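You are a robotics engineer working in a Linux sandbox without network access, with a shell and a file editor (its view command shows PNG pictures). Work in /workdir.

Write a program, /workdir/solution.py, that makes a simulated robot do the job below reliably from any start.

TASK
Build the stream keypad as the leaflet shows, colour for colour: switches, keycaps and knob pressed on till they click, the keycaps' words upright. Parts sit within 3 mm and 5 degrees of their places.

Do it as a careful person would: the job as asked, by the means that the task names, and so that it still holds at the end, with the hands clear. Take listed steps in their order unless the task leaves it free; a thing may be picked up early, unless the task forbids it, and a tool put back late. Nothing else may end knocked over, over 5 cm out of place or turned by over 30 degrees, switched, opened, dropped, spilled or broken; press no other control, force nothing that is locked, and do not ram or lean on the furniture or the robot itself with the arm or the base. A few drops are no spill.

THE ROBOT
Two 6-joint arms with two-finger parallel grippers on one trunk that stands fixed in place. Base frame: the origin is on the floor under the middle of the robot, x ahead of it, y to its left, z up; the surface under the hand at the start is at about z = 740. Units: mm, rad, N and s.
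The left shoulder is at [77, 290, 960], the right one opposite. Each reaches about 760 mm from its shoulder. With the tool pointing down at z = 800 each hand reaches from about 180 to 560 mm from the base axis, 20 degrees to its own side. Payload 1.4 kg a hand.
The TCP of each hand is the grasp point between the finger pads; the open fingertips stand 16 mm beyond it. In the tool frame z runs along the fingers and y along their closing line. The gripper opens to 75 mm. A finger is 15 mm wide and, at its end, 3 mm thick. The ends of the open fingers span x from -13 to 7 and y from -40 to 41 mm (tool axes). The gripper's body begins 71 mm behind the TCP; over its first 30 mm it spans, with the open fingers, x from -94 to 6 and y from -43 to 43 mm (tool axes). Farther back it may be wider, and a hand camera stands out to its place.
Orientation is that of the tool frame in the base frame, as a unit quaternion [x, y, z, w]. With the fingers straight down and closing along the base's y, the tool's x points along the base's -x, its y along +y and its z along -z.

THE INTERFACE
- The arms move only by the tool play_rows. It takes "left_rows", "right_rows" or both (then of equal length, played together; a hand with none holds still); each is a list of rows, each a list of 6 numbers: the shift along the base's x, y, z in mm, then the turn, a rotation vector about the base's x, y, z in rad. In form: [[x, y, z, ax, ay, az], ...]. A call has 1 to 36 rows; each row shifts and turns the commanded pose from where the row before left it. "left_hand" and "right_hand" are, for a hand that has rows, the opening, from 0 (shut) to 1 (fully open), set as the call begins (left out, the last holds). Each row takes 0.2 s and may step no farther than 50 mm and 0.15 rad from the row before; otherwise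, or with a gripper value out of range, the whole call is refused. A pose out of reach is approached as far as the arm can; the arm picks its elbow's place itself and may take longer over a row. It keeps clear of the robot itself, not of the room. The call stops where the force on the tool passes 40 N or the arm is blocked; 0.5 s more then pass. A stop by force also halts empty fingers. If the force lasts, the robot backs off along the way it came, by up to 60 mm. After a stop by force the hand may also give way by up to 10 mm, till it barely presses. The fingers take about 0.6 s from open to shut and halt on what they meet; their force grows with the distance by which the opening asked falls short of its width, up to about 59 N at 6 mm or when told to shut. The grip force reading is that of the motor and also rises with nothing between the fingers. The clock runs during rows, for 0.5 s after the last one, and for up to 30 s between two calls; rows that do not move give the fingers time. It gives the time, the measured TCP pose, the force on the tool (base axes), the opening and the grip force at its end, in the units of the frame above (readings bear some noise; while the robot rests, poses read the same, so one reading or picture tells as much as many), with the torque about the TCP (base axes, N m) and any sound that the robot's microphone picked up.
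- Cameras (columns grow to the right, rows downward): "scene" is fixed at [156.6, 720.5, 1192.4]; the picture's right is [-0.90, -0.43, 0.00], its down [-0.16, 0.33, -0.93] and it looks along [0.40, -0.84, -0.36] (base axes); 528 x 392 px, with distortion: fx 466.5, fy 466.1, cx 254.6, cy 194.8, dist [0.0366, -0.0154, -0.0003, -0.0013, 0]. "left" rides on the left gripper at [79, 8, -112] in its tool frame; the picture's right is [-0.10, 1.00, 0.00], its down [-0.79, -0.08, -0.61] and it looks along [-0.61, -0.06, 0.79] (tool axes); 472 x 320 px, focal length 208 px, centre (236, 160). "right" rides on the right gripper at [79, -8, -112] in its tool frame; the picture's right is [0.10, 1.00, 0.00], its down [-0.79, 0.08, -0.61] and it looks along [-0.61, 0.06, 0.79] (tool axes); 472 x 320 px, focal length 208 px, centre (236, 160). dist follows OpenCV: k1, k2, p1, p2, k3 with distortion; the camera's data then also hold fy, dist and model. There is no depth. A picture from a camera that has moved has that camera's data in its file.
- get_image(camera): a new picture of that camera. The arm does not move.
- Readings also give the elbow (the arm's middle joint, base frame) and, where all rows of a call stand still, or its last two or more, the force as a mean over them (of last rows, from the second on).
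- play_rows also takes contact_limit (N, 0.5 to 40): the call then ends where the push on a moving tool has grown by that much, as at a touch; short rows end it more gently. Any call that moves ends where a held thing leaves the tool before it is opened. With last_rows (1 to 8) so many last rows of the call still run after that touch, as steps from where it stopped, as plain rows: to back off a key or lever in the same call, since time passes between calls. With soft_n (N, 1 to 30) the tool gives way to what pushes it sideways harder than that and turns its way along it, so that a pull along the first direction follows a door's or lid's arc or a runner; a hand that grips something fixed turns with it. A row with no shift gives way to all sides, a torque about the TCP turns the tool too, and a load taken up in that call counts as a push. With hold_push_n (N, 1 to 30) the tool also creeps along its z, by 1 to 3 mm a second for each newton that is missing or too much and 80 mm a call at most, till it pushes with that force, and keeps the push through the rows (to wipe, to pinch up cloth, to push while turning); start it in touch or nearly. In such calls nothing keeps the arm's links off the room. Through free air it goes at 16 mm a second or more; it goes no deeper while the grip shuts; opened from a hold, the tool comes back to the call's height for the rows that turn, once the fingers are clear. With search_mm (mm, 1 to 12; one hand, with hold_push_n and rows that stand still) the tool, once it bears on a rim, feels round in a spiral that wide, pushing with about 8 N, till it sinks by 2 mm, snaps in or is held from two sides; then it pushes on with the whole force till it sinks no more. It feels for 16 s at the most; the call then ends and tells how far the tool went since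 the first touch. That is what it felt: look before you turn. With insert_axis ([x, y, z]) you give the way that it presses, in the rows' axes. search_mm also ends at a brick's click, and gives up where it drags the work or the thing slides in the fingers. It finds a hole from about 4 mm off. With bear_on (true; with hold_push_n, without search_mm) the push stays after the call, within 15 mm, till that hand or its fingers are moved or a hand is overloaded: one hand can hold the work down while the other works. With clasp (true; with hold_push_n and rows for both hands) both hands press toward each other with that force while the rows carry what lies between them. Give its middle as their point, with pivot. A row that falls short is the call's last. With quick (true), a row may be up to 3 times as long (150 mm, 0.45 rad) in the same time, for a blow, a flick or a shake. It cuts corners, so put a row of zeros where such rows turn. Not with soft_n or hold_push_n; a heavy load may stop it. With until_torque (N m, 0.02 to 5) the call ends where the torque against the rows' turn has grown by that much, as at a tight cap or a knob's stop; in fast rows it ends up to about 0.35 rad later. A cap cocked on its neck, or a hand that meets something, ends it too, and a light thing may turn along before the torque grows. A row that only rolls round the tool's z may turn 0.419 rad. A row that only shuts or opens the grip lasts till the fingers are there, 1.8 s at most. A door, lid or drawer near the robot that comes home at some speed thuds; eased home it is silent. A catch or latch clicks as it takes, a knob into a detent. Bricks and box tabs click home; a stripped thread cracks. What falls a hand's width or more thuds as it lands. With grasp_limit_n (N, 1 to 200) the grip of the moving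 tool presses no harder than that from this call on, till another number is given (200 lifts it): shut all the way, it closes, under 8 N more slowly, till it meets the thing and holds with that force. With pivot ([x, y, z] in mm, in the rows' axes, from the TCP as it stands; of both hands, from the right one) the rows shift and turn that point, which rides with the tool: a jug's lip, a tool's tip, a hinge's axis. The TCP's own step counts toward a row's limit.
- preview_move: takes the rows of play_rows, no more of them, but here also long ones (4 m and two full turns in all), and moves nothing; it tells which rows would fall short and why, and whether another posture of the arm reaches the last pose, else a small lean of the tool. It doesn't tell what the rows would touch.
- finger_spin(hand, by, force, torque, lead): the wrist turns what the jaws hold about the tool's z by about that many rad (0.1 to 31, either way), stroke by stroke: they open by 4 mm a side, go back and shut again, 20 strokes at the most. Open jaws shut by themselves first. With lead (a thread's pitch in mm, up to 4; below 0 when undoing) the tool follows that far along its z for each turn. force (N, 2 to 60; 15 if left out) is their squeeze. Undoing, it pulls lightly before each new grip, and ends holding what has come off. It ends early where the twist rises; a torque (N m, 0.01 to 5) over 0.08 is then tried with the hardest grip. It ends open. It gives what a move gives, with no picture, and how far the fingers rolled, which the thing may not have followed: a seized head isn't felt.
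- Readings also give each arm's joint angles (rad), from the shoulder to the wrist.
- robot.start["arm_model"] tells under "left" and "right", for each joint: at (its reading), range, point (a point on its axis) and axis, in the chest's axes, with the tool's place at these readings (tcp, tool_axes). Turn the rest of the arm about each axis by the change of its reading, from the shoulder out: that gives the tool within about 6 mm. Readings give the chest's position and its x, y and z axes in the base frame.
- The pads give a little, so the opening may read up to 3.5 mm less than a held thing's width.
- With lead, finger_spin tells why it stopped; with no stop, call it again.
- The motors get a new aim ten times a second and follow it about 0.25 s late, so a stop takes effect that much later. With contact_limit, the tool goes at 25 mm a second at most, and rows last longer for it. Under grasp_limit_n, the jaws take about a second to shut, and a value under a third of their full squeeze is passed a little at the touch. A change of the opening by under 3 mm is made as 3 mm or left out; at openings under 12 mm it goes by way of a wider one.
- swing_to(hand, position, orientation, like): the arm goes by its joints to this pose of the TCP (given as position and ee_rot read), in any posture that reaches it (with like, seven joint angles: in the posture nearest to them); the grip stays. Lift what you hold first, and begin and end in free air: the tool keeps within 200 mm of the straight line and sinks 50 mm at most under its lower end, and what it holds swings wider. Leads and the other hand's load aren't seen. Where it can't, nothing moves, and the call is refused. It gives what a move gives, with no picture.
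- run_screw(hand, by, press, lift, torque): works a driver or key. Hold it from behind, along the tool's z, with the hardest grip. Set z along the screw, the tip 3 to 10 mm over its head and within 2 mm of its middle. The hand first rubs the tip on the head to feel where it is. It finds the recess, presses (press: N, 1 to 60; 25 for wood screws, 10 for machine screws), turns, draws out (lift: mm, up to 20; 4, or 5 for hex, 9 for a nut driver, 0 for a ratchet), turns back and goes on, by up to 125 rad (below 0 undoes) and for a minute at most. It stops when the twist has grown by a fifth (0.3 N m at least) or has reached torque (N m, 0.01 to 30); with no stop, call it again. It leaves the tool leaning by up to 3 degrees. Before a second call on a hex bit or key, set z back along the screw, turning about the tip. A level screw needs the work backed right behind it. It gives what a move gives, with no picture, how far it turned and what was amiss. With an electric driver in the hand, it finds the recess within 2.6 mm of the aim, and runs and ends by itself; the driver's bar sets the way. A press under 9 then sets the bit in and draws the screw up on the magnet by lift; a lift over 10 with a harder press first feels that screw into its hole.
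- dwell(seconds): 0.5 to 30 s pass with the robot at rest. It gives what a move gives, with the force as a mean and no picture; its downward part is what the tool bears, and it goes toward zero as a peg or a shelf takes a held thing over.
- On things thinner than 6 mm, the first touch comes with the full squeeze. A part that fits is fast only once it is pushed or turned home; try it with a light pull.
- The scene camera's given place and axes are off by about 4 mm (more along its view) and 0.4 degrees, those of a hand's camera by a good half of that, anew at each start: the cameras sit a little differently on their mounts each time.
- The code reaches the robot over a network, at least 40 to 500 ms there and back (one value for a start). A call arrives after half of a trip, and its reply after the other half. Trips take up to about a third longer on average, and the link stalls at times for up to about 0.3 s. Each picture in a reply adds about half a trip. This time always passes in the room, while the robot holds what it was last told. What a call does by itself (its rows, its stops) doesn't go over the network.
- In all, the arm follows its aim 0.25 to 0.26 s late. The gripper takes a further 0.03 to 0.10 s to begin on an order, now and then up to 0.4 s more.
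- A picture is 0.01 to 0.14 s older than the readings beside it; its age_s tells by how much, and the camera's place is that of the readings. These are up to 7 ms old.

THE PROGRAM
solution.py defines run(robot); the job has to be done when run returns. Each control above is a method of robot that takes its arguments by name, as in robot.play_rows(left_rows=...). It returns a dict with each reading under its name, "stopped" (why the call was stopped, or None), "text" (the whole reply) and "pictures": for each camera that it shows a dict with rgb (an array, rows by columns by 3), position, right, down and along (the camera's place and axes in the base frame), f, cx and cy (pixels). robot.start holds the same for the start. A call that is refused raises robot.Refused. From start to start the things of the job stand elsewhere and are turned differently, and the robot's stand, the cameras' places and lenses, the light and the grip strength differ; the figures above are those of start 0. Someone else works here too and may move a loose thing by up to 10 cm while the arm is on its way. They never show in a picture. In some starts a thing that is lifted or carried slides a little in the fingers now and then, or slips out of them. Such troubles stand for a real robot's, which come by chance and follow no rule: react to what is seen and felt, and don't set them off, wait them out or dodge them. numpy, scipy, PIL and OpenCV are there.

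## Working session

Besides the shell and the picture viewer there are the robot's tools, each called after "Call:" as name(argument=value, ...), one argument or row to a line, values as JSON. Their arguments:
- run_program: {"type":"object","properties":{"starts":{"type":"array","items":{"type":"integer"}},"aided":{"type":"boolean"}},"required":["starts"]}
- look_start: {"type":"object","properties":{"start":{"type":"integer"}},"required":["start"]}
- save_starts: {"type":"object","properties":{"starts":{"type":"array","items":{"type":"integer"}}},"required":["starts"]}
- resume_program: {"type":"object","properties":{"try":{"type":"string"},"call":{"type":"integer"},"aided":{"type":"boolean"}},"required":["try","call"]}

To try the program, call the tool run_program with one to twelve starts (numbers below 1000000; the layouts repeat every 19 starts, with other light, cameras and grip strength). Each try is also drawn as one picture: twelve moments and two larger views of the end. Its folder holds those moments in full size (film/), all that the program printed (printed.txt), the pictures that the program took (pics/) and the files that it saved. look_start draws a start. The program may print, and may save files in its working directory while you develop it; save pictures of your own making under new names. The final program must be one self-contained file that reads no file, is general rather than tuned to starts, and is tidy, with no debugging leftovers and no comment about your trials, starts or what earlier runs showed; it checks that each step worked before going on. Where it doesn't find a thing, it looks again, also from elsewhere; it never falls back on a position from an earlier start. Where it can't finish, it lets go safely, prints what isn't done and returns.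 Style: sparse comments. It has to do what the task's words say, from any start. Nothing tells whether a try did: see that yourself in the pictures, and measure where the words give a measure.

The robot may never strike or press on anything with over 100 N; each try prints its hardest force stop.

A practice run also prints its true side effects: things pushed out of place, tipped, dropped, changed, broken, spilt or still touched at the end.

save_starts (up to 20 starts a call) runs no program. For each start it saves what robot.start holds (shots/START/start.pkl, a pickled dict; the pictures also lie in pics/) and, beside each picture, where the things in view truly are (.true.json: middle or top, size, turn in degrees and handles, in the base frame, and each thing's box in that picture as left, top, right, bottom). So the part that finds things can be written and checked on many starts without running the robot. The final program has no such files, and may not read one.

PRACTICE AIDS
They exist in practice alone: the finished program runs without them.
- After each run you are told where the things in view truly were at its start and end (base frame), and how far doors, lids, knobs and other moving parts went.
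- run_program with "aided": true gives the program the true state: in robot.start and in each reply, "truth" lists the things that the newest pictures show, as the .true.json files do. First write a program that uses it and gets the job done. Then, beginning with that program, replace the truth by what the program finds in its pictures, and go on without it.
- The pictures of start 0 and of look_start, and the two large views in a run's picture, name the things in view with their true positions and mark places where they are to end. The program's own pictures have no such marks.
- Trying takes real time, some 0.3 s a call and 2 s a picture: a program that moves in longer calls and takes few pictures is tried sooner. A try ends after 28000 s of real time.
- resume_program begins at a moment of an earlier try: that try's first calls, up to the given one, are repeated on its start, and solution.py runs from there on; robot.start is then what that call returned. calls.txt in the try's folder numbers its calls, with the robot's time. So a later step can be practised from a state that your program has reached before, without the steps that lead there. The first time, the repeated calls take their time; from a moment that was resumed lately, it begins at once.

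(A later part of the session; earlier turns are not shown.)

```bash
cd /workdir && cat src/job.py
```

```text
class Search:
    """Where a seat may truly lie, as an offset from where it is seen. Each touch that misses it tells a little."""
    GRID = np.moveaxis(np.mgrid[-6:6.1:0.25, -6:6.1:0.25], 0, -1)

    def __init__(self, likely=np.zeros(2)):
        self.best, self.aim = likely, likely
        self.odds = (1 + (((self.GRID - likely) / (0.7, 1.3)) ** 2).sum(-1) / 4) ** -3

    def touched(self, at, fits=False):
        inside = 1 / (1 + np.exp((np.abs(self.GRID - at).max(-1) - 1.2) / 0.25))
        self.odds *= 0.1 + 0.9 * (inside if fits else 1 - inside)
        drift = self.best - self.aim + 0.5 * np.clip(at - self.best, -2, 2)
        self.best = self.GRID.reshape(-1, 2)[cv2.blur(self.odds, (9, 9)).argmax()]
        self.aim = self.best - drift


class Job:
    def __init__(self, robot):
        self.bench = Bench(robot)
        self.plan = Planner(self.bench)
        self.scout = Scout(self.bench, self.plan)
        self.offsets, self.plate_near = {}, None

    def build(self):
        bench = self.bench
        self.scout.note(bench.calibrate())
        dbg_ckpt(self, "start")
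        self.go_on()

    def go_on(self):
        bench = self.bench
        if not bench.seated:
            self.persist(self.bring_case_near, 4)
            dbg_ckpt(self, "near")
        if bench.seated or self.persist(self.seat_plate, 10):
            dbg_ckpt(self, "plate")
            for colour, solid, u in LEAFLET:
                ready = solid is not KEYCAP or any(SEATS[other] == u for other in bench.mounted)
                if ready and (colour, solid) not in bench.mounted:
                    self.persist(lambda: self.mount(colour, solid), 14)
                    dbg_ckpt(self, colour + solid.name)
        for arm in bench.arms:
            self.persist(lambda: bench.park(arm) or True, 3)

    def persist(self, step, times):
        """Repeats a step till it reports that it is done."""
        for _ in range(times):
            try:
                if step():
                    return True
            except (Trouble, self.bench.robot.Refused) as trouble:
                print("Trying again:", trouble)
                dbg("TROUBLE", trouble, traceback.format_exc().split("\n")[-6:-2:3])
                for arm in self.bench.arms:
                    self.let_go(arm)
        return False

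    def let_go(self, arm):
        """Sets down what a hand still holds, opens the fingers and rises."""
        failures = Trouble, self.bench.robot.Refused
        with suppress(*failures):
            if arm.hold and arm.hold.part:
                arm.lift(25)
                return self.put_down(arm, arm.hold.part)
        with suppress(*failures):
            if arm.hold:
                p, R = arm.pose()
                points = arm.hold.points @ R.T + p
                arm.lift(-(points[:, 2] - self.bench.ground(points)).min(), contact_limit=8)
        arm.hold = None
        with suppress(*failures):
            if not arm.parked:
                arm.grip(min(arm.width + 6, 75))
                arm.lift(25)

    def come_down(self, arm, target, heights, seen, opening=None, alone=True):
        """Travels over a pose and lands at falling heights, looking each time, till the arm lands where it aims."""
        p, R = target()
        self.bench.travel(arm, p + (heights[0] + 25) * UP, R, opening, alone)
        seen(self.bench.look(arm, (8, 5, 3, 2)))
        for i, height in enumerate(heights + heights[-1:] * 3):
            p, R = target()
            if not arm.land(p + height * UP, R):
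                raise Trouble("the %s hand was stopped on its way down" % arm.name)
            seen(self.bench.look(arm))
            miss = arm.pose()[0] - target()[0] - height * UP
            dbg("  hover", height, miss, arm.force)
            if i + 1 >= len(heights) and np.abs(miss).max() < 0.9 + 0.3 * (i + 1 - len(heights)):
                break

    def sweep(self, goal):
        """The boxes that the case passes through on its way to a place."""
        places = np.linspace(self.bench.belief["case"], goal, 8)
        return [np.array([placed(UP * MAT, place) for place in places]),
                np.array([frame(place)[0] for place in places]), np.tile([110, 40, 30], (8, 1))]

    def in_the_way(self, goal):
        return [part for part in self.bench.loose if gap(part.points(), self.sweep(goal)) < 14]

    def screens_plate(self, goal):
        """Whether the case would there be under the camera of a hand that leans far out for the plate's outer end."""
        x, y, _ = self.bench.plate[0] if self.bench.plate else np.zeros(3)
        end = np.array([x, y + 76.5 * np.sign(y), 0])
        return min(arm.radius(end) for arm in self.bench.arms) > 655 and abs(end[1] - goal[1]) < 145

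    def bring_case_near(self):
        """Draws the case to the board's front rim, where the arms reach it well enough to press the parts home."""
        bench = self.bench
        board, case = bench.belief["board"].copy(), bench.belief["case"].copy()
        turn = board[2] + np.pi * round((case[2] - board[2]) / np.pi)
        goals = [np.r_[placed([u, -106, 0], board)[:2], turn] for u in range(-140, 141, 20)]
        goal = min(goals, key=lambda goal: len(self.in_the_way(goal)) + abs(placed([ROW, 0, 0], goal)[1]) / 50
                   + abs(goal[1] - case[1]) / 150 + 5 * self.screens_plate(goal))
        dbg("case goal", goal, "from", case, [(p.colour, p.p) for p in self.in_the_way(goal)])
        if case[0] < goal[0] + 25:
            return True
        self.plan.reserved = [self.sweep(goal)]
        for _ in range(12):
            if not self.in_the_way(goal):
                self.scout.note([bench.overview(frame(goal)[1] + [30, 0, MAT])])
                if not self.in_the_way(goal):
                    break
            self.persist(lambda: self.set_aside(self.in_the_way(goal)[0]), 1)
        else:
            return False
        self.plan.reserved = []
        self.drag_case(goal)
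        return bench.belief["case"][0] < goal[0] + 25

    def set_aside(self, part):
        if self.scout.inspect(part):
            self.put_down(self.take(part, False)[0], part)

    def drag_case(self, goal):
        bench = self.bench
        holds = [self.plan.post_grip(arm, goal) for arm in bench.arms]
        for arm, hold in zip(bench.arms, holds):
            first = arm is bench.arms[0]
            self.come_down(arm, lambda: hold.tool(*bench.on_case(0)), [18, 12], bench.check_case if first else bool, 24, first)
            arm.reach(*hold.tool(*bench.on_case(0)), 2.5)
            arm.grip(0)
            dbg("post", arm.width, arm.pose()[0] - hold.tool(*bench.on_case(0))[0], arm.force)
            if not 1 < arm.width < 13:
                raise Trouble("the %s hand missed its post on the case" % arm.name)
        before, case = [arm.pose()[0] for arm in bench.arms], bench.belief["case"].copy()
        steps = np.linspace(case, goal, 25)[1:]
        paths = [arm.line(*(hold.tool(placed(UP * (CASE_TOP + 1), place), frame(place)[0]) for place in steps))
                 for arm, hold in zip(bench.arms, holds)]
        reply = bench.robot.play_rows(**{arm.name + "_rows": arm.rows(arm.aims(path)) for arm, path in zip(bench.arms, paths)})
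        for arm in bench.arms:
            arm.answer(reply)
        shift = np.mean([arm.pose()[0] - p for arm, p in zip(bench.arms, before)], 0)
        dbg("dragged", shift, [(a.width, a.force, a.pose()[0] - h.tool(placed(UP * CASE_TOP, goal), frame(goal)[0])[0]) for a, h in zip(bench.arms, holds)])
        bench.belief.reset("case", np.r_[case[:2] + shift[:2], goal[2]], [6, 6, 0.05])
        bench.nudged(3)
        for arm in bench.arms:
            arm.grip(24)
            arm.lift(40)
        for arm in bench.arms:
            bench.check_case(bench.overview(bench.on_case(0)[0], arm))
            dbg("after drag", bench.belief["case"], bench.belief["board"], tr(bench, "keypad case"), tr(bench, "keypad work board"))

    def plate_seat(self):
        seat, axes = self.bench.on_case(ROW)
        return seat, facing(axes)

    def plate_gaps(self, p, R):
        """How far each end of the plate is from its seat."""
        seat, axes = self.plate_seat()
        return np.array([(p - seat + (facing(R) - axes)[:, 0] * u) @ axes for u in (-78, 78)])

    def seat_plate(self):
        bench = self.bench
        if self.plate_near is not None or not bench.plate:
            bench.seek_plate(placed([0, 60, MAT], bench.belief["board"]) if self.plate_near is None else self.plate_near)
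        if bench.plate[0][2] > CASE_TOP - 4 and self.plate_is_seated():
            return True
        bench.plate, self.plate_near = (bench.plate[0], facing(bench.plate[1])), bench.plate[0]
        arm, hold, opening, middle = self.plan.plate_grip(*bench.plate)
        self.come_down(arm, lambda: hold.tool(*bench.plate), [12, 9], bench.track_plate, opening)
        arm.reach(*hold.tool(*bench.plate), 2)
        arm.grip(0)
        dbg("plate gripped", arm.width, arm.pose()[0] - hold.tool(*bench.plate)[0], arm.force, tr(bench, "switch plate"))
        if not opening - 16 < arm.width < opening - 8:
            raise Trouble("the fingers missed the plate")
        bench.track_plate(bench.look(arm))
        arm.hold, bench.plate = Hold(arm.pose(), *bench.plate, PLATE_BOX, arm.width), None
        try:
            arm.lift(14)
            pinned = middle and self.plate_onto_pins(arm)
            if not pinned:
                self.plate_behind_case(arm)
            pose, arm.hold = arm.hold.thing(*arm.pose()), None
        finally:
            self.plate_near = np.r_[arm.pose()[0][:2], MAT]
        arm.grip(opening)
        arm.lift(30)
        bench.nudged()
        bench.plate, self.plate_near = pose, pose[0]
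        return pinned and self.plate_is_seated()

    def plate_is_seated(self):
        bench = self.bench
        bench.askew = True
        bench.track_plate(bench.overview(bench.on_case(ROW)[0]))
        gaps = self.plate_gaps(*bench.plate)
        dbg("plate gaps", gaps.ravel(), tr(bench, "switch plate"), tr(bench, "keypad case"))
        if np.abs(gaps).max() < 2.8:
            bench.plate, bench.seated = None, True
        return bench.seated

    def watch_plate(self, view):
        arm, hidden = view.arm, cv2.dilate(view.fingers, None, iterations=3)
        share, p, R = fit_plate(view, *arm.hold.thing(view.p, view.R), [1, 1, 1, 0.05, 0.05, 0.05], hidden)
        if share > 0.3:
            arm.hold = Hold((view.p, view.R), p, R, PLATE_BOX, arm.hold.width)
        dbg("  held plate", arm.hold.p, "%.2f" % share, "gaps", self.plate_gaps(p, R).ravel(), tr(self.bench, "switch plate"))

    def plate_behind_case(self, arm):
        """Lays the plate on the mat, where it is in easy reach."""
        bench = self.bench
        self.watch_plate(bench.look(arm))
        p, R = arm.pose()
        centre, blocks = arm.hold.thing(p, R)[0], bench.blocks()
        shifts = [np.array([bench.on_case(0)[0][0] + 80 - centre[0], arm.side * y, 0]) for y in (40, 20, 0, -20, -40, 60)]
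        points = PLATE_UNDERSIDE @ arm.hold.thing(p, R)[1].T + [*centre[:2], MAT + 2]
        shift = max(shifts, key=lambda shift: min(gap(points + shift, blocks), 12))
        arm.follow(arm.line((p + shift, R), step=8))
        self.watch_plate(bench.look(arm))
        arm.lift(MAT - arm.hold.thing(*arm.pose())[0][2], 3)
        dbg("laid", arm.force, arm.pose()[0], tr(bench, "switch plate"))

    def plate_onto_pins(self, arm):
        """Lowers the plate, each time a little elsewhere, till both its ends go down over their pins."""
        ends = Search(), Search()

        def over(height=0.0):
            (seat, axes), (a, b) = self.plate_seat(), (end.aim for end in ends)
            return arm.hold.tool(seat + axes @ [*(a + b) / 2, height], axes @ rot(UP * (b - a)[1] / 156))

        self.come_down(arm, over, [16, 12], self.watch_plate)
        for _ in range(14):
            arm.land(*over(1), learn=0)
            rest = arm.aim
            arm.push(4, rest)
            self.bench.nudged(0.3)
            self.watch_plate(self.bench.look(arm))
            gaps = self.plate_gaps(*arm.hold.thing(*arm.pose()))
            if np.abs(gaps).max() < 3.5:
                return True
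            for end, (u, v, height) in zip(ends, gaps):
                end.touched(np.array([u, v]), height < 3.5)
            arm.push(0, rest, stay=0)
            arm.lift(20)
        return False

    def mount(self, colour, solid):
        part = self.scout.find(colour, solid)
        arm, direct = self.take(part, True)
        try:
            legible = solid is not KEYCAP or part.word[0] > part.word[1:].max() + 0.7
            if direct and legible and self.fit_on(arm, part):
                return self.finish(arm, part)
            self.put_down(arm, part)
        finally:
            self.scout.last[colour] = arm.pose()[0]
        return False

    def take(self, part, direct):
        bench, solid = self.bench, part.solid
        arm, hold, opening, direct = self.plan.taking(part, direct)
        part.tries += 1
        self.come_down(arm, lambda: hold.tool(part.p, part.R), [24, 18], lambda view: self.scout.track(part, view), opening)
        p, R = hold.tool(part.p, part.R)
        arm.reach(p, R, 2.2)
        arm.grip(0)
        dbg("  gripped", arm.width, arm.force)
        if not solid.width - 2.5 < arm.width < solid.width + 1.6:
            raise Trouble("the fingers missed the %s" % part)
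        view = bench.look(arm)
        self.scout.track(part, view, hold)
        arm.hold = Hold((view.p, view.R), part.p, part.R, solid.points, arm.width, part)
        dbg("  hold", arm.hold.p, "planned", hold.p, "turn", rotvec(arm.hold.R @ hold.R.T) / DEG, view.tally)
        self.scout.lose(part)
        arm.lift(25, 4)
        return arm, direct

    def put_down(self, arm, part):
        bench = self.bench
        for _ in range(4):
            pose = self.plan.resting(arm, part, arm.hold)[1]
            if pose is None:
                raise Trouble("there is no place for the %s" % part)
            p, R = pose
            dbg("put", p, "tool z", R[:, 2], "part z", (R @ arm.hold.R)[:, 2])
            bench.travel(arm, p + 30 * UP, R)
            self.scout.note([bench.look(arm, (8, 5, 3, 2))], part)
            if gap(arm.hold.points @ R.T + p + 3 * UP, bench.blocks()) > 5:
                break
        arm.land(p + 8 * UP, R)
        arm.land(p - UP, R, learn=0)
        part.p, part.R = arm.hold.thing(*arm.pose())
        dbg("  put at", arm.pose()[0] - p, arm.force)
        bench.loose.append(part)
        arm.hold, part.tries = None, part.tries - 1
        arm.grip(2 * part.solid.half + 8)
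        arm.lift(25)

    def fit_on(self, arm, part):
        """Feels for the seat with light touches, and presses the part home once it has gone in."""
        bench, solid, u = self.bench, part.solid, SEATS[part.colour, part.solid]
        turn = self.plan.fitting(arm, part, arm.hold)[1]
        if turn is None:
            return False
        found = self.offsets.setdefault((arm.name, solid), [np.zeros(2)])
        search = Search(np.mean(found, 0))

        def over(offset, height):
            p, R = bench.on_case(u + offset[0], offset[1], height)
            return arm.hold.tool(p, R @ rot(UP * turn))

        def where():
            p, R = bench.on_case(u)
            return (arm.hold.thing(*arm.pose())[0] - p) @ R

        self.come_down(arm, lambda: over(search.aim, solid.entry), [12, 6], bench.check_case)
        bench.sounds.clear()
        presses = 0
        for _ in range(8):
            arm.land(*over(search.aim, solid.entry - 2), learn=0)
            dbg("  landed", where(), arm.force)
            rest = arm.aim
            arm.push(6, rest)
            bench.nudged(0.3)
            view = bench.look(arm)
            at = where()
            dbg("  touch", search.best, at, arm.force, arm.width, view.tally, mine(bench, part), bench.sounds)
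            if bench.clicked() or at[2] < solid.entry - (0.8 if solid is KEYCAP else 2):
                rest = arm.aims([arm.q, arm.joints(*over(at, max(at[2] - 2, solid.seat + 1)))])[-1]
                self.press(arm, rest, (7, 13, 19) if solid is SWITCH else (7, 13, 19, 24, 29))
                presses += 1
                dbg("  pressed", where(), mine(bench, part))
                if bench.clicked() or (solid is SWITCH and min(at[2], where()[2]) < solid.entry - 3):
                    found.append(at[:2])
                    return True
            search.touched(at[:2])
            arm.push(0, rest, stay=0)
            arm.lift(20)
            if presses == 3:
                break
        part.tries += 1
        return False

    def press(self, arm, rest, forces):
        """Pushes harder step by step till something clicks, and eases off."""
        for force in forces:
            if self.bench.clicked():
                break
            whole = arm.push(force, rest)
            dbg("  press", force, whole, arm.force, arm.width, self.bench.sounds)
            if not whole:
                break
        if not arm.adrift:
            arm.push(2, rest)

    def finish(self, arm, part):
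        """Lets go of a part in its seat. A switch, which slides in the fingers, may still need a push from their tips."""
        bench = self.bench
        arm.hold = None
        bench.mounted.append((part.colour, part.solid))
        try:
            arm.grip(arm.width + 5)
            arm.lift(25)
            bench.nudged()
            bench.clicked() or self.persist(lambda: self.thumb(part.colour, part.solid), 3)
        finally:
            if not bench.clicked():
                bench.mounted.pop()
        dbg("MOUNTED" if bench.clicked() else "NO CLICK", part, bench.sounds, mine(bench, part))
        return bench.clicked()

    def thumb(self, colour, solid):
        bench = self.bench
        top = SEATS[colour, solid], 0, solid.top + 1
        arm, p, R = self.plan.pressing(bench.on_case(*top)[0])
        hold = Hold((p, R), *bench.on_case(*top), np.zeros((1, 3)))
        self.come_down(arm, lambda: hold.tool(*bench.on_case(*top)), [12, 7], bench.check_case, 6.5)
        arm.land(*hold.tool(*bench.on_case(*top)), learn=0)
        self.press(arm, arm.aim, (8, 14, 20, 25, 29, 33))
        arm.lift(25)
        bench.nudged()
        return bench.clicked()
```

```bash
cd /workdir && cat lg.py && python lg.py 054_start55 188 206 | cut -c1-400; grep -n "snap\|pop\|thud" runs/054_start55/calls.txt | head -40
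```

```text
import pickle,sys,glob,numpy as np
np.set_printoptions(precision=1,suppress=True,linewidth=200)
L=pickle.load(open(glob.glob(f'runs/{sys.argv[1]}*/log.pkl')[0],'rb'))['log']
n0=int(open(glob.glob(f'runs/{sys.argv[1]}*/out.txt')[0]).read().split('RESUME ')[1].split()[0]) if 'RESUME ' in open(glob.glob(f'runs/{sys.argv[1]}*/out.txt')[0]).read() else 0
a,b=int(sys.argv[2]),int(sys.argv[3])
for i,(n,kw,r) in enumerate(L,n0+1):
    if not a<=i<=b: continue
    if n=='get_image': print(i,'img',r.get('heard','')); continue
    for h in ('left','right'):
        if h+'_rows' in kw or kw.get('hand')==h:
            rows=np.array(kw.get(h+"_rows",np.zeros((1,6)))); kw={k:v for k,v in kw.items() if not isinstance(v,(list,str)) or "rows" in k}
            print(i,h[0],len(rows),rows.sum(0)*[1,1,1,57,57,57],{k:round(v,2) for k,v in kw.items() if 'rows' not in k} or '','->',r[h+'_position'],'F',r[h+'_force'],'w',r[h+'_gripper_width'],'q',r[h+'_joint angles'],r['stopped'] or '',r.get('heard',''))
188 r 13 [ -0.6  -0.3 -18.2  -0.    0.1  -0.5]  -> [328.5, -62.5, 764.3] F [0.6, 0.3, 1.4] w 25.2 q [0.712, 0.527, 0.0, 2.086, 0.236, 1.447, -0.377]  
189 r 4 [0. 0. 0. 0. 0. 0.] {'right_hand': 0.0} -> [329.2, -62.0, 764.5] F [-0.5, 0.2, 5.0] w 13.3 q [0.71, 0.527, 0.0, 2.086, 0.234, 1.445, -0.377]  
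190 img 
191 r 9 [ 5.1 10.6 43.1  1.3 -1.7 -0.1]  -> [326.6, -61.9, 788.5] F [0.4, -0.7, -2.1] w 13.3 q [0.716, 0.464, 0.0, 2.058, 0.335, 1.445, -0.375]  
192 r 25 [138.6  48.4  21.5  -4.1   1.1 -60.8]  -> [469.3, -1.2, 834.8] F [-0.5, 0.1, 1.3] w 13.3 q [0.632, 0.927, 0.0, 1.044, 0.909, 1.714, 0.555]  
193 img 
194 r 13 [ -2.3  -0.1 -25.5   0.5   0.8   1.7]  -> [468.3, -4.0, 808.3] F [-0.4, -0.5, 1.7] w 13.3 q [0.628, 0.953, 0.0, 1.101, 0.833, 1.71, 0.541]  
195 img 
196 r 13 [ 0.6  0.4 -4.3  0.2 -0.2 -0.2]  -> [470.2, -3.2, 805.1] F [-1.3, -0.8, 1.7] w 13.3 q [0.628, 0.955, 0.0, 1.115, 0.808, 1.712, 0.545]  
197 img 
198 r 13 [-0.2  0.  -8.   0.   0.  -0.1]  -> [468.9, -4.3, 798.7] F [-0.3, 0.5, 5.0] w 13.3 q [0.628, 0.965, 0.0, 1.121, 0.799, 1.71, 0.545]  
199 r 6 [-13.9  -9.9 -22.4  -2.4   3.3   0.1]  -> [468.5, -4.0, 796.9] F [1.6, 1.5, 4.4] w 13.3 q [0.628, 0.967, 0.0, 1.124, 0.794, 1.709, 0.543]  
200 img 
201 r 6 [ 2.   8.5 23.8  0.8 -2.7 -0.5]  -> [468.2, -1.0, 794.1] F [5.7, 3.1, 3.9] w 13.3 q [0.634, 0.963, 0.0, 1.141, 0.77, 1.714, 0.552]  
202 r 6 [-14.6 -10.7 -21.9  -2.5   3.5   0.1]  -> [467.2, -1.5, 792.7] F [0.8, 0.6, 8.1] w 13.3 q [0.634, 0.965, 0.0, 1.145, 0.768, 1.714, 0.553]  
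203 r 6 [-14.5 -10.7 -20.3  -2.4   3.3   0. ]  -> [465.9, -2.4, 791.5] F [1.3, -0.5, 12.4] w 13.3 q [0.635, 0.963, 0.0, 1.154, 0.764, 1.716, 0.553]  
204 r 6 [39.8 29.4 61.3  7.  -9.5 -0.1]  -> [468.7, -1.0, 795.4] F [0.4, 1.2, -2.4] w 13.3 q [0.634, 0.956, 0.0, 1.152, 0.761, 1.717, 0.553]  
205 r 4 [0. 0. 0. 0. 0. 0.] {'right_hand': 0.24} -> [466.8, -2.4, 795.2] F [1.8, 1.5, -0.9] w 18.4 q [0.634, 0.956, 0.0, 1.15, 0.77, 1.717, 0.557]  
206 r 8 [ 6.8 -0.8 36.7  1.3 -1.  -0.5]  -> [467.4, -5.0, 819.7] F [-0.8, 0.1, -2.1] w 18.4 q [0.63, 0.922, 0.0, 1.115, 0.841, 1.717, 0.555]  
```

```bash
cd /workdir && cat src/arm.py
```

```text
class Belief:
    """One Gaussian over the arms' errors and the places of the flat things."""

    def __init__(self):
        self.slot, self.mean, self.cov = {}, np.zeros(0), np.zeros((0, 0))

    def reset(self, name, mean, sigma):
        if name not in self.slot:
            n, k = len(self.mean), len(sigma)
            self.slot[name] = slice(n, n + k)
            self.mean, self.cov = np.pad(self.mean, (0, k)), np.pad(self.cov, (0, k))
        self.fade(name, 0, sigma)
        self.mean[self.slot[name]] = mean

    def fade(self, name, keep, sigma):
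        s, scale = self.slot[name], np.ones(len(self.mean))
        scale[s] = keep
        self.mean *= scale
        self.cov *= np.outer(scale, scale)
        self.cov[s, s] += np.diag(np.square(sigma))

    def __getitem__(self, name):
        return self.mean[self.slot[name]]


class Trouble(Exception):
    """A step did not work."""


class Hold:
    """How a thing with these points sits in a hand, in the tool's axes."""

    def __init__(self, tool, p, R, points, width=0.0, part=None):
        self.p, self.R, self.width, self.part = (p - tool[0]) @ tool[1], tool[1].T @ R, width, part
        self.points = points @ self.R.T + self.p

    def thing(self, p, R):
        return p + R @ self.p, R @ self.R

    def tool(self, p, R):
        return p - R @ self.R.T @ self.p, R @ self.R.T


class Arm:
    """One arm. Its errors are six joint offsets, a tool shift, the sag of four joints and the slack of three."""
    ERRORS = np.r_[0.02, 0.02, 0.03, 0.04, 0.04, 0.07, [1.5] * 3, 0.01, 0.02, 0.01, 0.02, [0.001] * 3]
    SLACK, LOOSE = np.array([0.003, 0.0015, 0.0012]), [0, 4, 5]
    PLAY = np.array([0.002, 0.003, 0.004, 0.004, 0.004, 0.005])
    FRICTION, LOADED = np.array([7, 1, 0, 6.4, 9, 12]) / 1e3, np.array([0, 57, 45, 200, 0, 0]) / 1e6
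    STIFFNESS = np.array([80, 80, 80, 10, 10, 10]) * 1e3

    def __init__(self, name, robot, belief, sounds):
        self.name, self.robot, self.belief, self.sounds = name, robot, belief, sounds
        self.side = 1 if name == "left" else -1
        start = robot.start
        self.kin = Kinematics(start["arm_model"][name], np.array(start["chest position"]))
        belief.reset(name, np.r_[np.zeros(13), self.SLACK], self.ERRORS)
        belief.reset(name + " play", 0, self.PLAY)
        self.q, self.hold, self.parked, self.adrift, self.failed = self.kin.at.copy(), None, False, False, []
        self.take(start)
        self.aim, self.lead, self.bias, self.strain = self.q.copy(), np.zeros(6), np.zeros(6), np.zeros(3)
        view = View(start["pictures"][name])
        p, R = self.sent = self.kin.forward(self.q)[:2]
        self.mount_at, self.mount_axes = R.T @ (view.at - p), R.T @ view.axes

    def take(self, reply):
        """Keeps the readings; the tool's position refines the coarser joint angles."""
        q = np.array(reply[self.name + "_joint angles"])[self.kin.use]
        p, _, J = self.kin.forward(q)
        J = J[:3]
        miss = np.array(reply[self.name + "_position"]) - p
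        q = q + J.T @ np.linalg.solve(J @ J.T + np.eye(3) * (0.06 / 0.0004) ** 2, miss)
        keep = np.exp(-np.abs(q - self.q).sum() / 0.6)
        self.belief.fade(self.name + " play", keep, self.PLAY * np.sqrt(1 - keep ** 2))
        self.q, self.reply = q, reply
        self.listen(reply)
        self.width = reply[self.name + "_gripper_width"]
        self.force = np.array(reply.get(self.name + "_mean force", reply[self.name + "_force"]))

    def listen(self, reply):
        if reply.get("heard"):
            self.sounds.append(reply["heard"])

    def levers(self, q):
        """The arm of the gripper's weight about each joint."""
        _, R, J = self.kin.forward(q)
        return -(J[:3].T + np.cross(J[3:].T, R @ [-44, 0, -130]))[:, 2]

    def model(self, q, strain):
        """The true pose at these readings, its Jacobian, and its rate with the arm's errors."""
        e, slack = self.belief[self.name], -np.tanh(strain / 0.004)
        lever = self.levers(q)[1:5] / 300
        q = q + e[:6] + np.r_[0, e[9:13] * lever, 0] + self.belief[self.name + " play"]
        q[self.LOOSE] += e[13:] * slack
        p, R, J = self.kin.forward(q)
        rate = np.c_[J, np.r_[R, np.zeros((3, 3))], J[:, 1:5] * lever, J[:, self.LOOSE] * slack]
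        return p + R @ e[6:9], R, J, rate

    def pose(self):
        return self.model(self.q, self.strain)[:2]

    def joints(self, p, R, near=None, strain=np.zeros(3), short=0.5):
        """The readings at which the tool truly has this pose, or falls short of it by so much at most."""
        q = self.q if near is None else near
        for _ in range(3):
            p1, R1, _ = self.kin.forward(q)
            p2, R2 = self.model(q, strain)[:2]
            q, miss = self.kin.inverse(p + p1 - p2, R1 @ R2.T @ R, q)
        if miss > short:
            raise Trouble("the %s arm does not reach %s" % (self.name, np.round(p)))
        return q

    def bearing(self, p):
        return heading(p - self.kin.point[0])

    def radius(self, p):
        return np.linalg.norm((p - self.kin.point[0])[:2])

    def seed(self, p):
        return np.r_[-self.bearing(p), 1.2, 1.5, 0.8, np.pi / 2, 0]

    def effort(self, p, R):
        """How awkward this pose is: it grows near the joints' ends, with a straight elbow and where a move failed."""
        try:
            q = self.joints(p, R, self.seed(p))
        except Trouble:
            return np.inf
        spare = np.minimum(q - self.kin.lo, self.kin.hi - q)
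        gap = min(body_gaps(p, R) + body_gaps(*self.kin.forward(q)[:2]))
        if spare.min() < 0.03 or gap < 3:
            return np.inf
        return (4 * np.maximum(0.25 - spare, 0).sum() + 10 * max(0.62 + 0.2 * q[3] - q[2], 0) ** 2 + 0.15 * abs(q[4] - np.pi / 2)
                + 0.1 * max(15 - gap, 0) + 1.5 * sum(np.abs(q - other).max() < 0.15 for other in self.failed))

    def rows(self, aims):
        """Turns joint aims into rows of the tool; what rounding leaves over goes into the next row."""
        rows, band = [], self.FRICTION[self.LOOSE] + self.SLACK
        p0, R0 = self.sent
        for q in aims:
            p, R, _ = self.kin.forward(q)
            for left in range(int(max(np.linalg.norm(p - p0) / 49, np.linalg.norm(rotvec(R @ R0.T)) / 0.145)) + 1, 0, -1):
                shift, turn = np.round((p - p0) / left, 1), np.round(rotvec(R @ R0.T) / left, 3)
                rows.append([*shift.tolist(), *turn.tolist()])
                p0, R0 = p0 + shift, rot(turn) @ R0
            self.strain = np.clip(self.strain + (q - self.aim)[self.LOOSE], -band, band)
            self.aim = q
        self.sent = p0, R0
        return rows

    def answer(self, reply):
        """Takes the reply to a move, and tells whether the move ran through."""
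        self.take(reply)
        self.parked = False
        if reply["stopped"]:
            dbg("STOP", self.name, reply["stopped"], self.force)
            self.aim, self.lead, self.sent = self.q.copy(), np.zeros(6), self.kin.forward(self.q)[:2]
        cut_short = bool(reply["stopped"]) or self.name + " hand out of reach" in reply["text"]
        dbg_short(reply)
        self.adrift |= cut_short
        if self.hold and (self.width < self.hold.width - 4 or "left the tool" in (reply["stopped"] or "")):
            self.hold = None
            raise Trouble("something slipped out of the %s hand" % self.name)
        return not cut_short

    def resume(self):
        """After a stop or a release the commanded pose is unknown; a swing to where the tool is sets it again."""
        p, R = self.sent = self.kin.forward(self.q)[:2]
        self.aim, self.lead, self.adrift = self.q.copy(), np.zeros(6), False
        self.answer(self.robot.swing_to(hand=self.name, position=p.tolist(), orientation=Rotation.from_matrix(R).as_quat().tolist(),
                                        like=self.reply[self.name + "_joint angles"]))

    def play(self, aims, opening=None, **options):
        rows = self.rows(aims)
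        if opening is not None:
            options[self.name + "_hand"] = float(np.clip(opening / 75, 0, 1))
        return all(self.answer(self.robot.play_rows(**{self.name + "_rows": rows[i:i + 36]}, **options))
                   for i in range(0, len(rows), 36))

    def line(self, *poses, step=40):
        """Joint readings along straight lines through these poses."""
        (p0, R0), path = self.pose(), [self.q]
        for p, R in poses:
            w = rotvec(R @ R0.T)
            n = int(max(np.linalg.norm(p - p0) / step, np.linalg.norm(w) / (step * 0.0033))) + 1
            for t in np.arange(1, n + 1) / n:
                path.append(self.joints(p0 + t * (p - p0), rot(t * w) @ R0, path[-1], short=60))
            p0, R0 = np.array(p, float), R
        return path

    def aims(self, path):
        """Each joint's aim leads by its friction; the last step is eased."""
        path, aims = list(path), []
        path[-1:] = [path[-1] + (path[-2] - path[-1]) * k for k in (0.3, 0.08, 0)]
        for a, b in zip(path, path[1:]):
            self.lead = np.clip(self.lead + (b - a) / 0.001, -1, 1)
            aims.append(b + self.lead * (self.FRICTION + self.LOADED * np.abs(self.levers(b))) + self.bias)
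        return aims

    def follow(self, path, **options):
        return self.play(self.aims(path), **options)

    def go(self, path, **options):
        """Moves through free air, and lands on the path's end if it is too far off."""
        p, R = self.model(path[-1], np.zeros(3))[:2]
        ran = self.follow(path, **options) and (np.linalg.norm(self.pose()[0] - p) < 12 or self.land(p, R))
        if not ran or np.linalg.norm(self.pose()[0] - p) > 25:
            self.adrift = True
            self.failed.append(path[-1])
            raise Trouble("the %s arm does not get to %s" % (self.name, np.round(p)))

    def lift(self, rise, step=5, **options):
        p, R = self.pose()
        self.follow(self.line((p + rise * UP, R), step=step), **options)
        if self.adrift and rise >= 20:
            self.resume()

    def land(self, p, R, learn=0.6):
        """Comes down to a pose with each joint turning in the same way each time, so that what it misses by can be
        taken off next time."""
        q = self.joints(p, R, strain=-np.ones(3) * 0.008, short=15)
        rate, shoulder, elbow = self.kin.forward(q)[2][2], np.array([0, -1, 0, 1, 0, 0]), np.array([0, 0, -0.035, 0.035, 0, 0])
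        top = np.clip(q + elbow + shoulder * (32 - rate @ elbow) / (rate @ shoulder), self.kin.lo - 0.03, self.kin.hi)
        side = np.array([0.01, 0, 0, 0, 0.012, 0.02])
        down = [q + (top - q) * k for k in (1, 0.98, 0.75, 0.5, 0.25, 0)]
        done = self.follow([self.q, (self.q + top) / 2, top, top + side, top + side, top + side / 3] + down)
        self.bias = np.clip(self.bias + learn * (not self.adrift) * (q - self.q), -0.03, 0.03)
        return done

    def reach(self, p, R, within):
        """Lands on a pose beside or round a thing, and again if it is a little off."""
        for k in range(3):
            self.land(p, R, 0.4)
            miss = np.linalg.norm(self.pose()[0] - p)
            dbg("  at part", self.pose()[0] - p, self.force)
            if self.adrift or miss > 7 or np.linalg.norm(self.force) > 10:
                break
            if miss < within + 0.7 * k:
                return
        self.failed.append(self.q)
        raise Trouble("the fingers do not get to their place")

    def bear(self, force, q, rest):
        """The most of this force with which the soft joints can bear down at q before the arm counts as blocked,
        and the aim for it, which lies beyond the one at rest. A slant spares the wrist."""
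        here, _, J = self.kin.forward(q)
        for part, slant in product(range(force, 0, -1), (0, 0.07, 0.14, 0.2)):
            aim = rest + part * np.array([slant, 0, -1]) @ J[:3] / self.STIFFNESS
            if np.linalg.norm(self.kin.forward(aim)[0] - here) < 130:
                return part, aim
        return 0, rest

    def push(self, force, rest, stay=2):
        """Bears down, and tells whether with the whole force."""
        part, aim = self.bear(force, self.q, rest)
        return self.play([*np.linspace(self.aim, aim, 5)[1:]] + [aim] * stay) and part == force

    def grip(self, opening):
        self.play([self.aim] * 4, opening)
        self.adrift |= opening > 0

    def look(self):
        reply = self.robot.get_image(camera=self.name)
        view = View(reply["pictures"][self.name])
        self.listen(reply)
        self.belief.fade(self.name + " play", 1, self.PLAY / 2)
        view.arm, view.q, view.strain, view.width = self, self.q, self.strain, self.width
        self.place_camera(view)
        view.fingers = cover(view, [h @ view.R.T + view.p for h in finger_hulls(self.width)], 1)
        view.fingers[218:] = 255
        load = [self.hold.points @ view.R.T + view.p] if self.hold else []
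        view.gripper = cv2.dilate(view.fingers | cover(view, load), np.ones((7, 7), np.uint8))
        return view

    def fit_mount(self, views):
        """Finds where the camera sits from the outline of the open fingers."""
        given, blank = self.mount_at.copy(), np.zeros_like(views[0].gripper)
        for reach in (7, 5, 3, 2):
            found = []
            for view in views:
                view.at, view.axes = self.mount_at, self.mount_axes
                edges = finger_edges(view.width)
                found.append((view, edges[:, :3], *find_edges(view, edges, reach, blank)[:3]))

            def misses(at):
                out = [(at - given) / 2.5]
                for view, points, pixels, normal, weight in found:
                    view.at = at
                    out.append(((view.pixel(points) - pixels) * normal).sum(1) * np.sqrt(weight))
                return np.concatenate(out)

            self.mount_at = least_squares(misses, self.mount_at, loss="cauchy", f_scale=reach / 2).x

    def place_camera(self, view):
        """Puts a picture's camera where it is believed to be, and gives how its tool moves with the belief."""
        view.p, view.R, J, rate = self.model(view.q, view.strain)
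        view.at, view.axes = view.p + view.R @ self.mount_at, view.R @ self.mount_axes
        out = np.zeros((6, len(self.belief.mean)))
        out[:, self.belief.slot[self.name]], out[:, self.belief.slot[self.name + " play"]] = rate, J
        return out
```

```bash
cd /workdir && cat src/bench.py
```

```text
class Bench:
    """The arms, and what is known of the board, the case, the plate and the parts."""
    SAFE = CASE_TOP + 45
    LOOKOUTS = ((440, 130, 940, -10, 22), (330, 230, 900, 0, -5), (400, 60, 880, -25, 5), (470, 230, 870, -40, 15),
                (240, 130, 880, -10, -5))

    def __init__(self, robot):
        self.robot, self.belief, self.sounds = robot, Belief(), []
        self.arms = [Arm(name, robot, self.belief, self.sounds) for name in ("left", "right")]
        self.plate_on_board, self.askew, self.seated = None, False, False
        self.loose, self.mounted = [], []
        self.belief.reset("part", 0, [20, 20])

    @property
    def plate(self):
        """The pose of the plate while it lies loose; it moves with the board."""
        if self.plate_on_board:
            R, t = frame(self.belief["board"])
            return R @ self.plate_on_board[0] + t, R @ self.plate_on_board[1]

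    @plate.setter
    def plate(self, pose):
        R, t = frame(self.belief["board"])
        self.plate_on_board = pose and (R.T @ (pose[0] - t), R.T @ pose[1])

    def clicked(self):
        heard = " ".join(self.sounds)
        return heard.rfind("snap") > heard.rfind("pop")

    def on_case(self, u, v=0.0, height=0.0):
        return placed([u, v, CASE_TOP + height], self.belief["case"]), frame(self.belief["case"])[0]

    def rim_hulls(self):
        sides = [(s * 271.5, 0, 3.5, 160) for s in (-1, 1)] + [(u, s * 156.5, 25, 3.5) for s in (-1, 1) for u in range(-250, 251, 50)]
        return [placed(box(*side, TABLE, RIM), self.belief["board"]) for side in sides]

    def case_hull(self):
        return [placed(box(0, 0, 110, 40, MAT, CASE_TOP), self.belief["case"])] if "case" in self.belief.slot else []

    def plate_hull(self):
        pose = self.on_case(ROW) if self.seated else self.plate
        return [PLATE_BOX @ pose[1].T + pose[0]] if pose else []

    def hulls(self, loose=True):
        """The corners of the parts that are loose or mounted."""
        out = [part.points() for part in self.loose if loose]
        for colour, solid in self.mounted:
            p, R = self.on_case(SEATS[colour, solid], 0, solid.seat)
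            out.append(solid.points @ R.T + p)
        return out

    def things(self, view):
        hidden = view.gripper | cover(view, self.hulls(), 2)
        out = [("board", BOARD_EDGES, hidden | cover(view, self.case_hull() + self.plate_hull(), 2))]
        if self.case_hull():
            R, t = frame(self.belief["case"])
            over = cover(view, self.plate_hull(), 2) if self.plate and self.plate[0][2] > RAILS + 3 else 0
            out.append(("case", seated_edges((view.at - t) @ R) if self.seated else CASE_EDGES, hidden | over))
        return out

    def fit(self, view, reaches=(5, 3, 2)):
        view.tally, self.belief.cov = register(self.belief, view, self.things, reaches)
        return view

    def best_fit(self, view, trials, reaches):
        """Fits from each pair of prior and offset, and keeps what explains most."""
        b, tried = self.belief, []
        for prior, offset in trials:
            b.mean = prior
            tally, cov = register(b, view, self.things, reaches, offset)
            tried.append((sum(2 * good - seen for seen, good in tally.values()), b.mean, cov, tally))
        _, b.mean, b.cov, view.tally = max(tried, key=lambda t: t[0])
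        view.arm.place_camera(view)

    def fit_anew(self, view, tries, reaches):
        """Fits a picture that may be far off, from random draws of the belief."""
        mean, root = self.belief.mean, np.linalg.cholesky(self.belief.cov)
        draws = np.random.default_rng(0).normal(size=(tries, len(mean))) @ root.T
        self.best_fit(view, [(mean, draw * min(k / 5, 1.5)) for k, draw in enumerate(draws)], reaches)

    def fit_first(self, view):
        """Fits an arm's first picture, and then slides the board along each axis, as its lines are much alike."""
        b = self.belief
        prior, cov = b.mean, b.cov
        self.fit_anew(view, 40, (26, 16, 10, 6, 4, 3, 2))
        rate = view.arm.place_camera(view)
        rate[:2, b.slot["board"]] -= np.eye(3)[:2]
        ways = np.linalg.solve(rate @ cov @ rate.T, rate @ cov)
        for way in ways[[0, 1, 0]]:
            b.cov = cov
            self.best_fit(view, [(prior, b.mean - prior + way * shift) for shift in range(-56, 57, 8)], (6, 4, 3, 2))

    def look(self, arm, reaches=(5, 3, 2)):
        b, view = self.belief, arm.look()
        before = b.mean.copy(), b.cov.copy()
        if not fitted(self.fit(view, reaches)):
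            dbg("  refit", view.tally)
            b.mean, b.cov = before
            b.fade(arm.name + " play", 1, 2 * arm.PLAY)
            self.fit_anew(view, 10, (12, 8, 5, 3, 2))
            dbg("  refitted", view.tally)
            if not fitted(view):
                b.mean, b.cov = before
                arm.place_camera(view)
        dbg_note(self, view)
        return view

    def check_case(self, view):
        """Finds the case again if this picture shows that it has moved."""
        if not fitted(view, "case"):
            self.find_case(self.overview(self.on_case(0)[0] + 30 * UP, view.arm))
            raise Trouble("the case is no longer where it was")

    def nudged(self, size=1.0):
        """The case and the board may have slid a little."""
        for name in ("case", "board"):
            self.belief.fade(name, 1, size * np.array([0.5, 0.5, 0.003]))

    def ground(self, points):
        """The height of what lies under these points."""
        def within(name, u, halves):
            R, t = frame(self.belief[name])
            return (np.abs(((points - t) @ R)[..., :2] - (u, 0)) < halves).all(-1)

        tops = [(within("case", SEATS[colour, solid], solid.half - 1), CASE_TOP + solid.top) for colour, solid in self.mounted[::-1]]
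        tops += [(within("case", ROW, PLATE[:2]) & self.seated, CASE_TOP + PLATE[2]), (within("case", 0, (109, 39)), CASE_TOP),
                 (within("board", 0, (275, 160)), MAT)]
        return np.select(*zip(*tops), TABLE)

    def blocks(self, skip=None):
        """All that stands above the table and the mat, as boxes: centres, axes and half sizes."""
        b, level = self.belief, []
        for s, pin in zip((-1, 1), PINS):
            level += [("board", s * 271.5, 0, 3.5, 160, TABLE, RIM), ("board", 0, s * 156.5, 275, 3.5, TABLE, RIM),
                      ("board", s * 48, 95, 2.5, 20, MAT, RAILS), ("case", pin, 0, 2.5, 2.5, MAT, CASE_TOP + 7)]
        level += [("case", 0, 0, 110, 40, MAT, CASE_TOP), ("case", SHAFT, 0, 3, 3, MAT, CASE_TOP + 14)]
        if self.seated:
            level.append(("case", ROW, 0, *PLATE[:2], MAT, CASE_TOP + PLATE[2]))
        for colour, solid in self.mounted:
            level.append(("case", SEATS[colour, solid], 0, solid.half - 0.5, solid.half - 0.5, MAT, CASE_TOP + solid.top))
        out = [(placed([u, v, (low + high) / 2], b[name]), frame(b[name])[0], (du, dv, (high - low) / 2))
               for name, u, v, du, dv, low, high in level if name != skip]
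        out += [(part.middle(), part.R, (part.solid.half, part.solid.half, part.solid.height / 2))
                for part in self.loose if part is not skip]
        if self.plate and skip != "plate":
            out.append((self.plate_hull()[0].mean(0), self.plate[1], (*PLATE[:2], PLATE[2] / 2)))
        return [np.array(column) for column in zip(*out)]

    def raised(self, arm, q, points):
        """The joints with the tool lifted from q as far as travel needs."""
        p, R = arm.model(q, np.zeros(3))[:2]
        rise = max(0, self.SAFE - p[2] - (points @ R[2]).min())
        while body_gaps(p + rise * UP, R)[0] < 20:
            rise += 10
        p, R, _ = arm.kin.forward(q)
        return arm.kin.inverse(p + rise * UP, R, q)[0]

    def travel(self, arm, p, R, opening=None, alone=True):
        """Goes up, across by the joints and down to a pose; slowly with a load."""
        other = self.arms[arm is self.arms[0]]
        if alone and not other.parked:
            self.park(other)
        if arm.adrift:
            arm.lift(20)
        points = np.vstack([gripper_points(75), arm.hold.points if arm.hold else np.zeros((0, 3))])
        pace, start, end = 18 if arm.hold else 45, arm.q, arm.joints(p, R, arm.seed(p), short=25)
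        steps = int(np.abs(end - start).max() / 0.12) + 1
        path = [start]
        for q in [self.raised(arm, start + (end - start) * k / steps, points) for k in range(steps + 1)] + [end]:
            far = np.linalg.norm(arm.kin.forward(q)[0] - arm.kin.forward(path[-1])[0])
            n = int(np.ceil(max(far, np.abs(q - path[-1]).max() * 250) / pace - 0.02))
            path += list(np.linspace(path[-1], q, n + 1)[1:])
        arm.go(path + [end], opening=opening)

    def park(self, arm):
        self.travel(arm, np.array([260, arm.side * 380, 940.0]), tool_axes(0), alone=False)
        arm.parked = True

    def lookout(self, arm, x, y, z, yaw, lean):
        self.travel(arm, np.array([x, arm.side * y, z], float), tool_axes(arm.side * yaw * DEG, lean * DEG), 75)
        return arm.look()

    def overview(self, point, arm=None):
        """Looks at the bench round a point."""
        arm = arm or min(self.arms, key=lambda arm: arm.radius(point))
        R = tool_axes(arm.bearing(point) / 2, np.clip((arm.radius(point) - 400) / 500, 0, 0.6))
        p = point - R @ [-0.33, 0, 0.94] * 230 - R @ arm.mount_at
        while min(body_gaps(p, R)) < 30:
            p[0] += 10
        while arm.radius(p) > 400 and arm.effort(p, R) > 1:
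            p -= rot(UP * arm.bearing(p))[:, 0] * 15
        self.travel(arm, p, R, 75)
        return self.look(arm, (12, 8, 5, 3, 2))

    def calibrate(self):
        """Looks over the bench with each hand, and finds the cameras' places, the arms' errors and the flat things."""
        b, views = self.belief, []
        for arm in self.arms:
            own = [self.lookout(arm, *pose) for pose in self.LOOKOUTS]
            arm.fit_mount(own)
            views += own
        for i, view in enumerate(views):
            arm = view.arm
            arm.place_camera(view)
            b.reset(arm.name + " play", 0, arm.PLAY)
            if i == 0:
                self.find_board(view)
            if i % len(self.LOOKOUTS) == 0:
                self.fit_first(view)
            else:
                self.fit(view, (12, 8, 5, 3, 2))
        nearer = views[0 if b["board"][1] > 0 else len(self.LOOKOUTS)]
        self.fit(nearer)
        self.find_case(nearer)
        self.find_plate(nearer, [RAILS])
        for view in views:
            b.reset(view.arm.name + " play", 0, view.arm.PLAY)
            self.fit(view, (6, 4, 3, 2))
            dbg_note(self, view)
        self.find_plate(nearer, [RAILS])
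        for arm in self.arms:
            b.reset(arm.name + " play", 0, arm.PLAY)
        return views

    def find_board(self, view):
        light = view.image.mean(2)
        table = np.percentile(light[:130], 80)
        dark = np.clip((0.75 * table - light) / (0.15 * table), -1, 1)
        _, place = seek_rectangle(view, dark, MAT, 268, 153, 30, np.arange(-110, -69, 2) * DEG)
        self.belief.reset("board", place, [40, 50, 0.1])

    def on_board(self, view, margin=-6):
        return cover(view, [placed(box(0, 0, 268 + margin, 156 + margin, MAT, CASE_TOP), self.belief["board"])]) > 0

    def find_case(self, view):
        b, inside, light = self.belief, self.on_board(view), view.image.mean(2)
        mat = np.median(light[inside & (view.gripper == 0)])
        pale = np.clip((view.image[..., 1] - 1.3 * mat) / (0.2 * mat), -1, 1) * inside
        _, (x, y, turn) = seek_rectangle(view, pale, CASE_TOP, 109, 39, 10, np.arange(0, 180, 2) * DEG)
        trials = []
        for t, u in product((turn, turn - np.pi), (-7, 0, 7)):
            b.reset("case", (x + u * np.cos(t), y + u * np.sin(t), t), [8, 8, 0.06])
            trials.append((b.mean.copy(), 0))
        self.best_fit(view, trials, (6, 4, 3, 2))

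    def plate_fit(self, view, p, R, shift, turn, askew):
        hidden = view.gripper | cover(view, self.hulls(), 2) | cover(view, self.case_hull() * int(p[2] < CASE_TOP - 8))
        return fit_plate(view, p, R, [shift, shift, *((3, 0.06, 0.06) if askew else (0.05, 0.001, 0.001)), turn], hidden)

    def find_plate(self, view, levels, margin=-6):
        """Seeks the plate lying level at these heights, and else aslant."""
        brass = np.clip((view.image @ MIXES[BRASS] - 45) / 15, -1, 1) * self.on_board(view, margin)
        brass, guesses = cv2.morphologyEx(brass.astype(np.float32), cv2.MORPH_CLOSE, np.ones((9, 9))), []
        for level in levels:
            _, place = seek_rectangle(view, brass, level + 4, *PLATE[:2], 12, np.arange(-180, 0, 3) * DEG)
            guesses += [(placed([u, 0, level], place), frame(place)[0]) for u in range(-32, 33, 8)]
        fits = [(*self.plate_fit(view, *guess, 8, 0.06, askew), askew) for guess in guesses for askew in {False, len(levels) > 1}]
        blocks = self.blocks("plate")

        def merit(fit):
            under = PLATE_UNDERSIDE @ fit[2].T + fit[1]
            afloat = min(gap(under, blocks), (under[:, 2] - self.ground(under)).min())
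            return fit[0] - 0.12 * fit[3] - 0.04 * max(abs(afloat) - 3, 0)

        share, p, R, self.askew = max(fits, key=merit)
        self.plate = (p, R) if share > 0.4 else None
        dbg("find plate %.2f" % share, p, rotvec(R) / DEG, self.askew, tr(self, "switch plate"))

    def seek_plate(self, near):
        """Looks for the plate from several places."""
        self.plate = None
        for shift, arm in product(([0, 0, 0], [-50, 70, 0], [-50, -70, 0]), sorted(self.arms, key=lambda arm: arm.radius(near))):
            if not self.plate:
                self.find_plate(self.overview(near + shift, arm), (TABLE, MAT, RAILS, CASE_TOP, CASE_TOP + 6), 40)
        if not self.plate:
            raise Trouble("the plate is not to be seen")

    def track_plate(self, view):
        share, p, R = self.plate_fit(view, *self.plate, 3, 0.03, self.askew)
        dbg("  plate %.2f" % share, p - self.plate[0], rotvec(R @ self.plate[1].T) / DEG, view.tally)
        self.plate = (p, R) if share > 0.3 else None
        if not self.plate:
            raise Trouble("the plate is no longer where it was")


def fitted(view, *names):
    """Whether the edges in view, of these things or of all, lie where they should."""
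    seen, good = np.sum([view.tally[name] for name in names or view.tally], 0)
    return good >= 0.5 * seen - 10


def gap(points, blocks):
    """The least distance from the points to the boxes; below 0 inside."""
    centres, axes, halves = blocks
    out = np.abs((points - centres[:, None]) @ axes) - halves[:, None]
    return (np.linalg.norm(np.maximum(out, 0), axis=2) + np.minimum(out.max(2), 0)).min()
```

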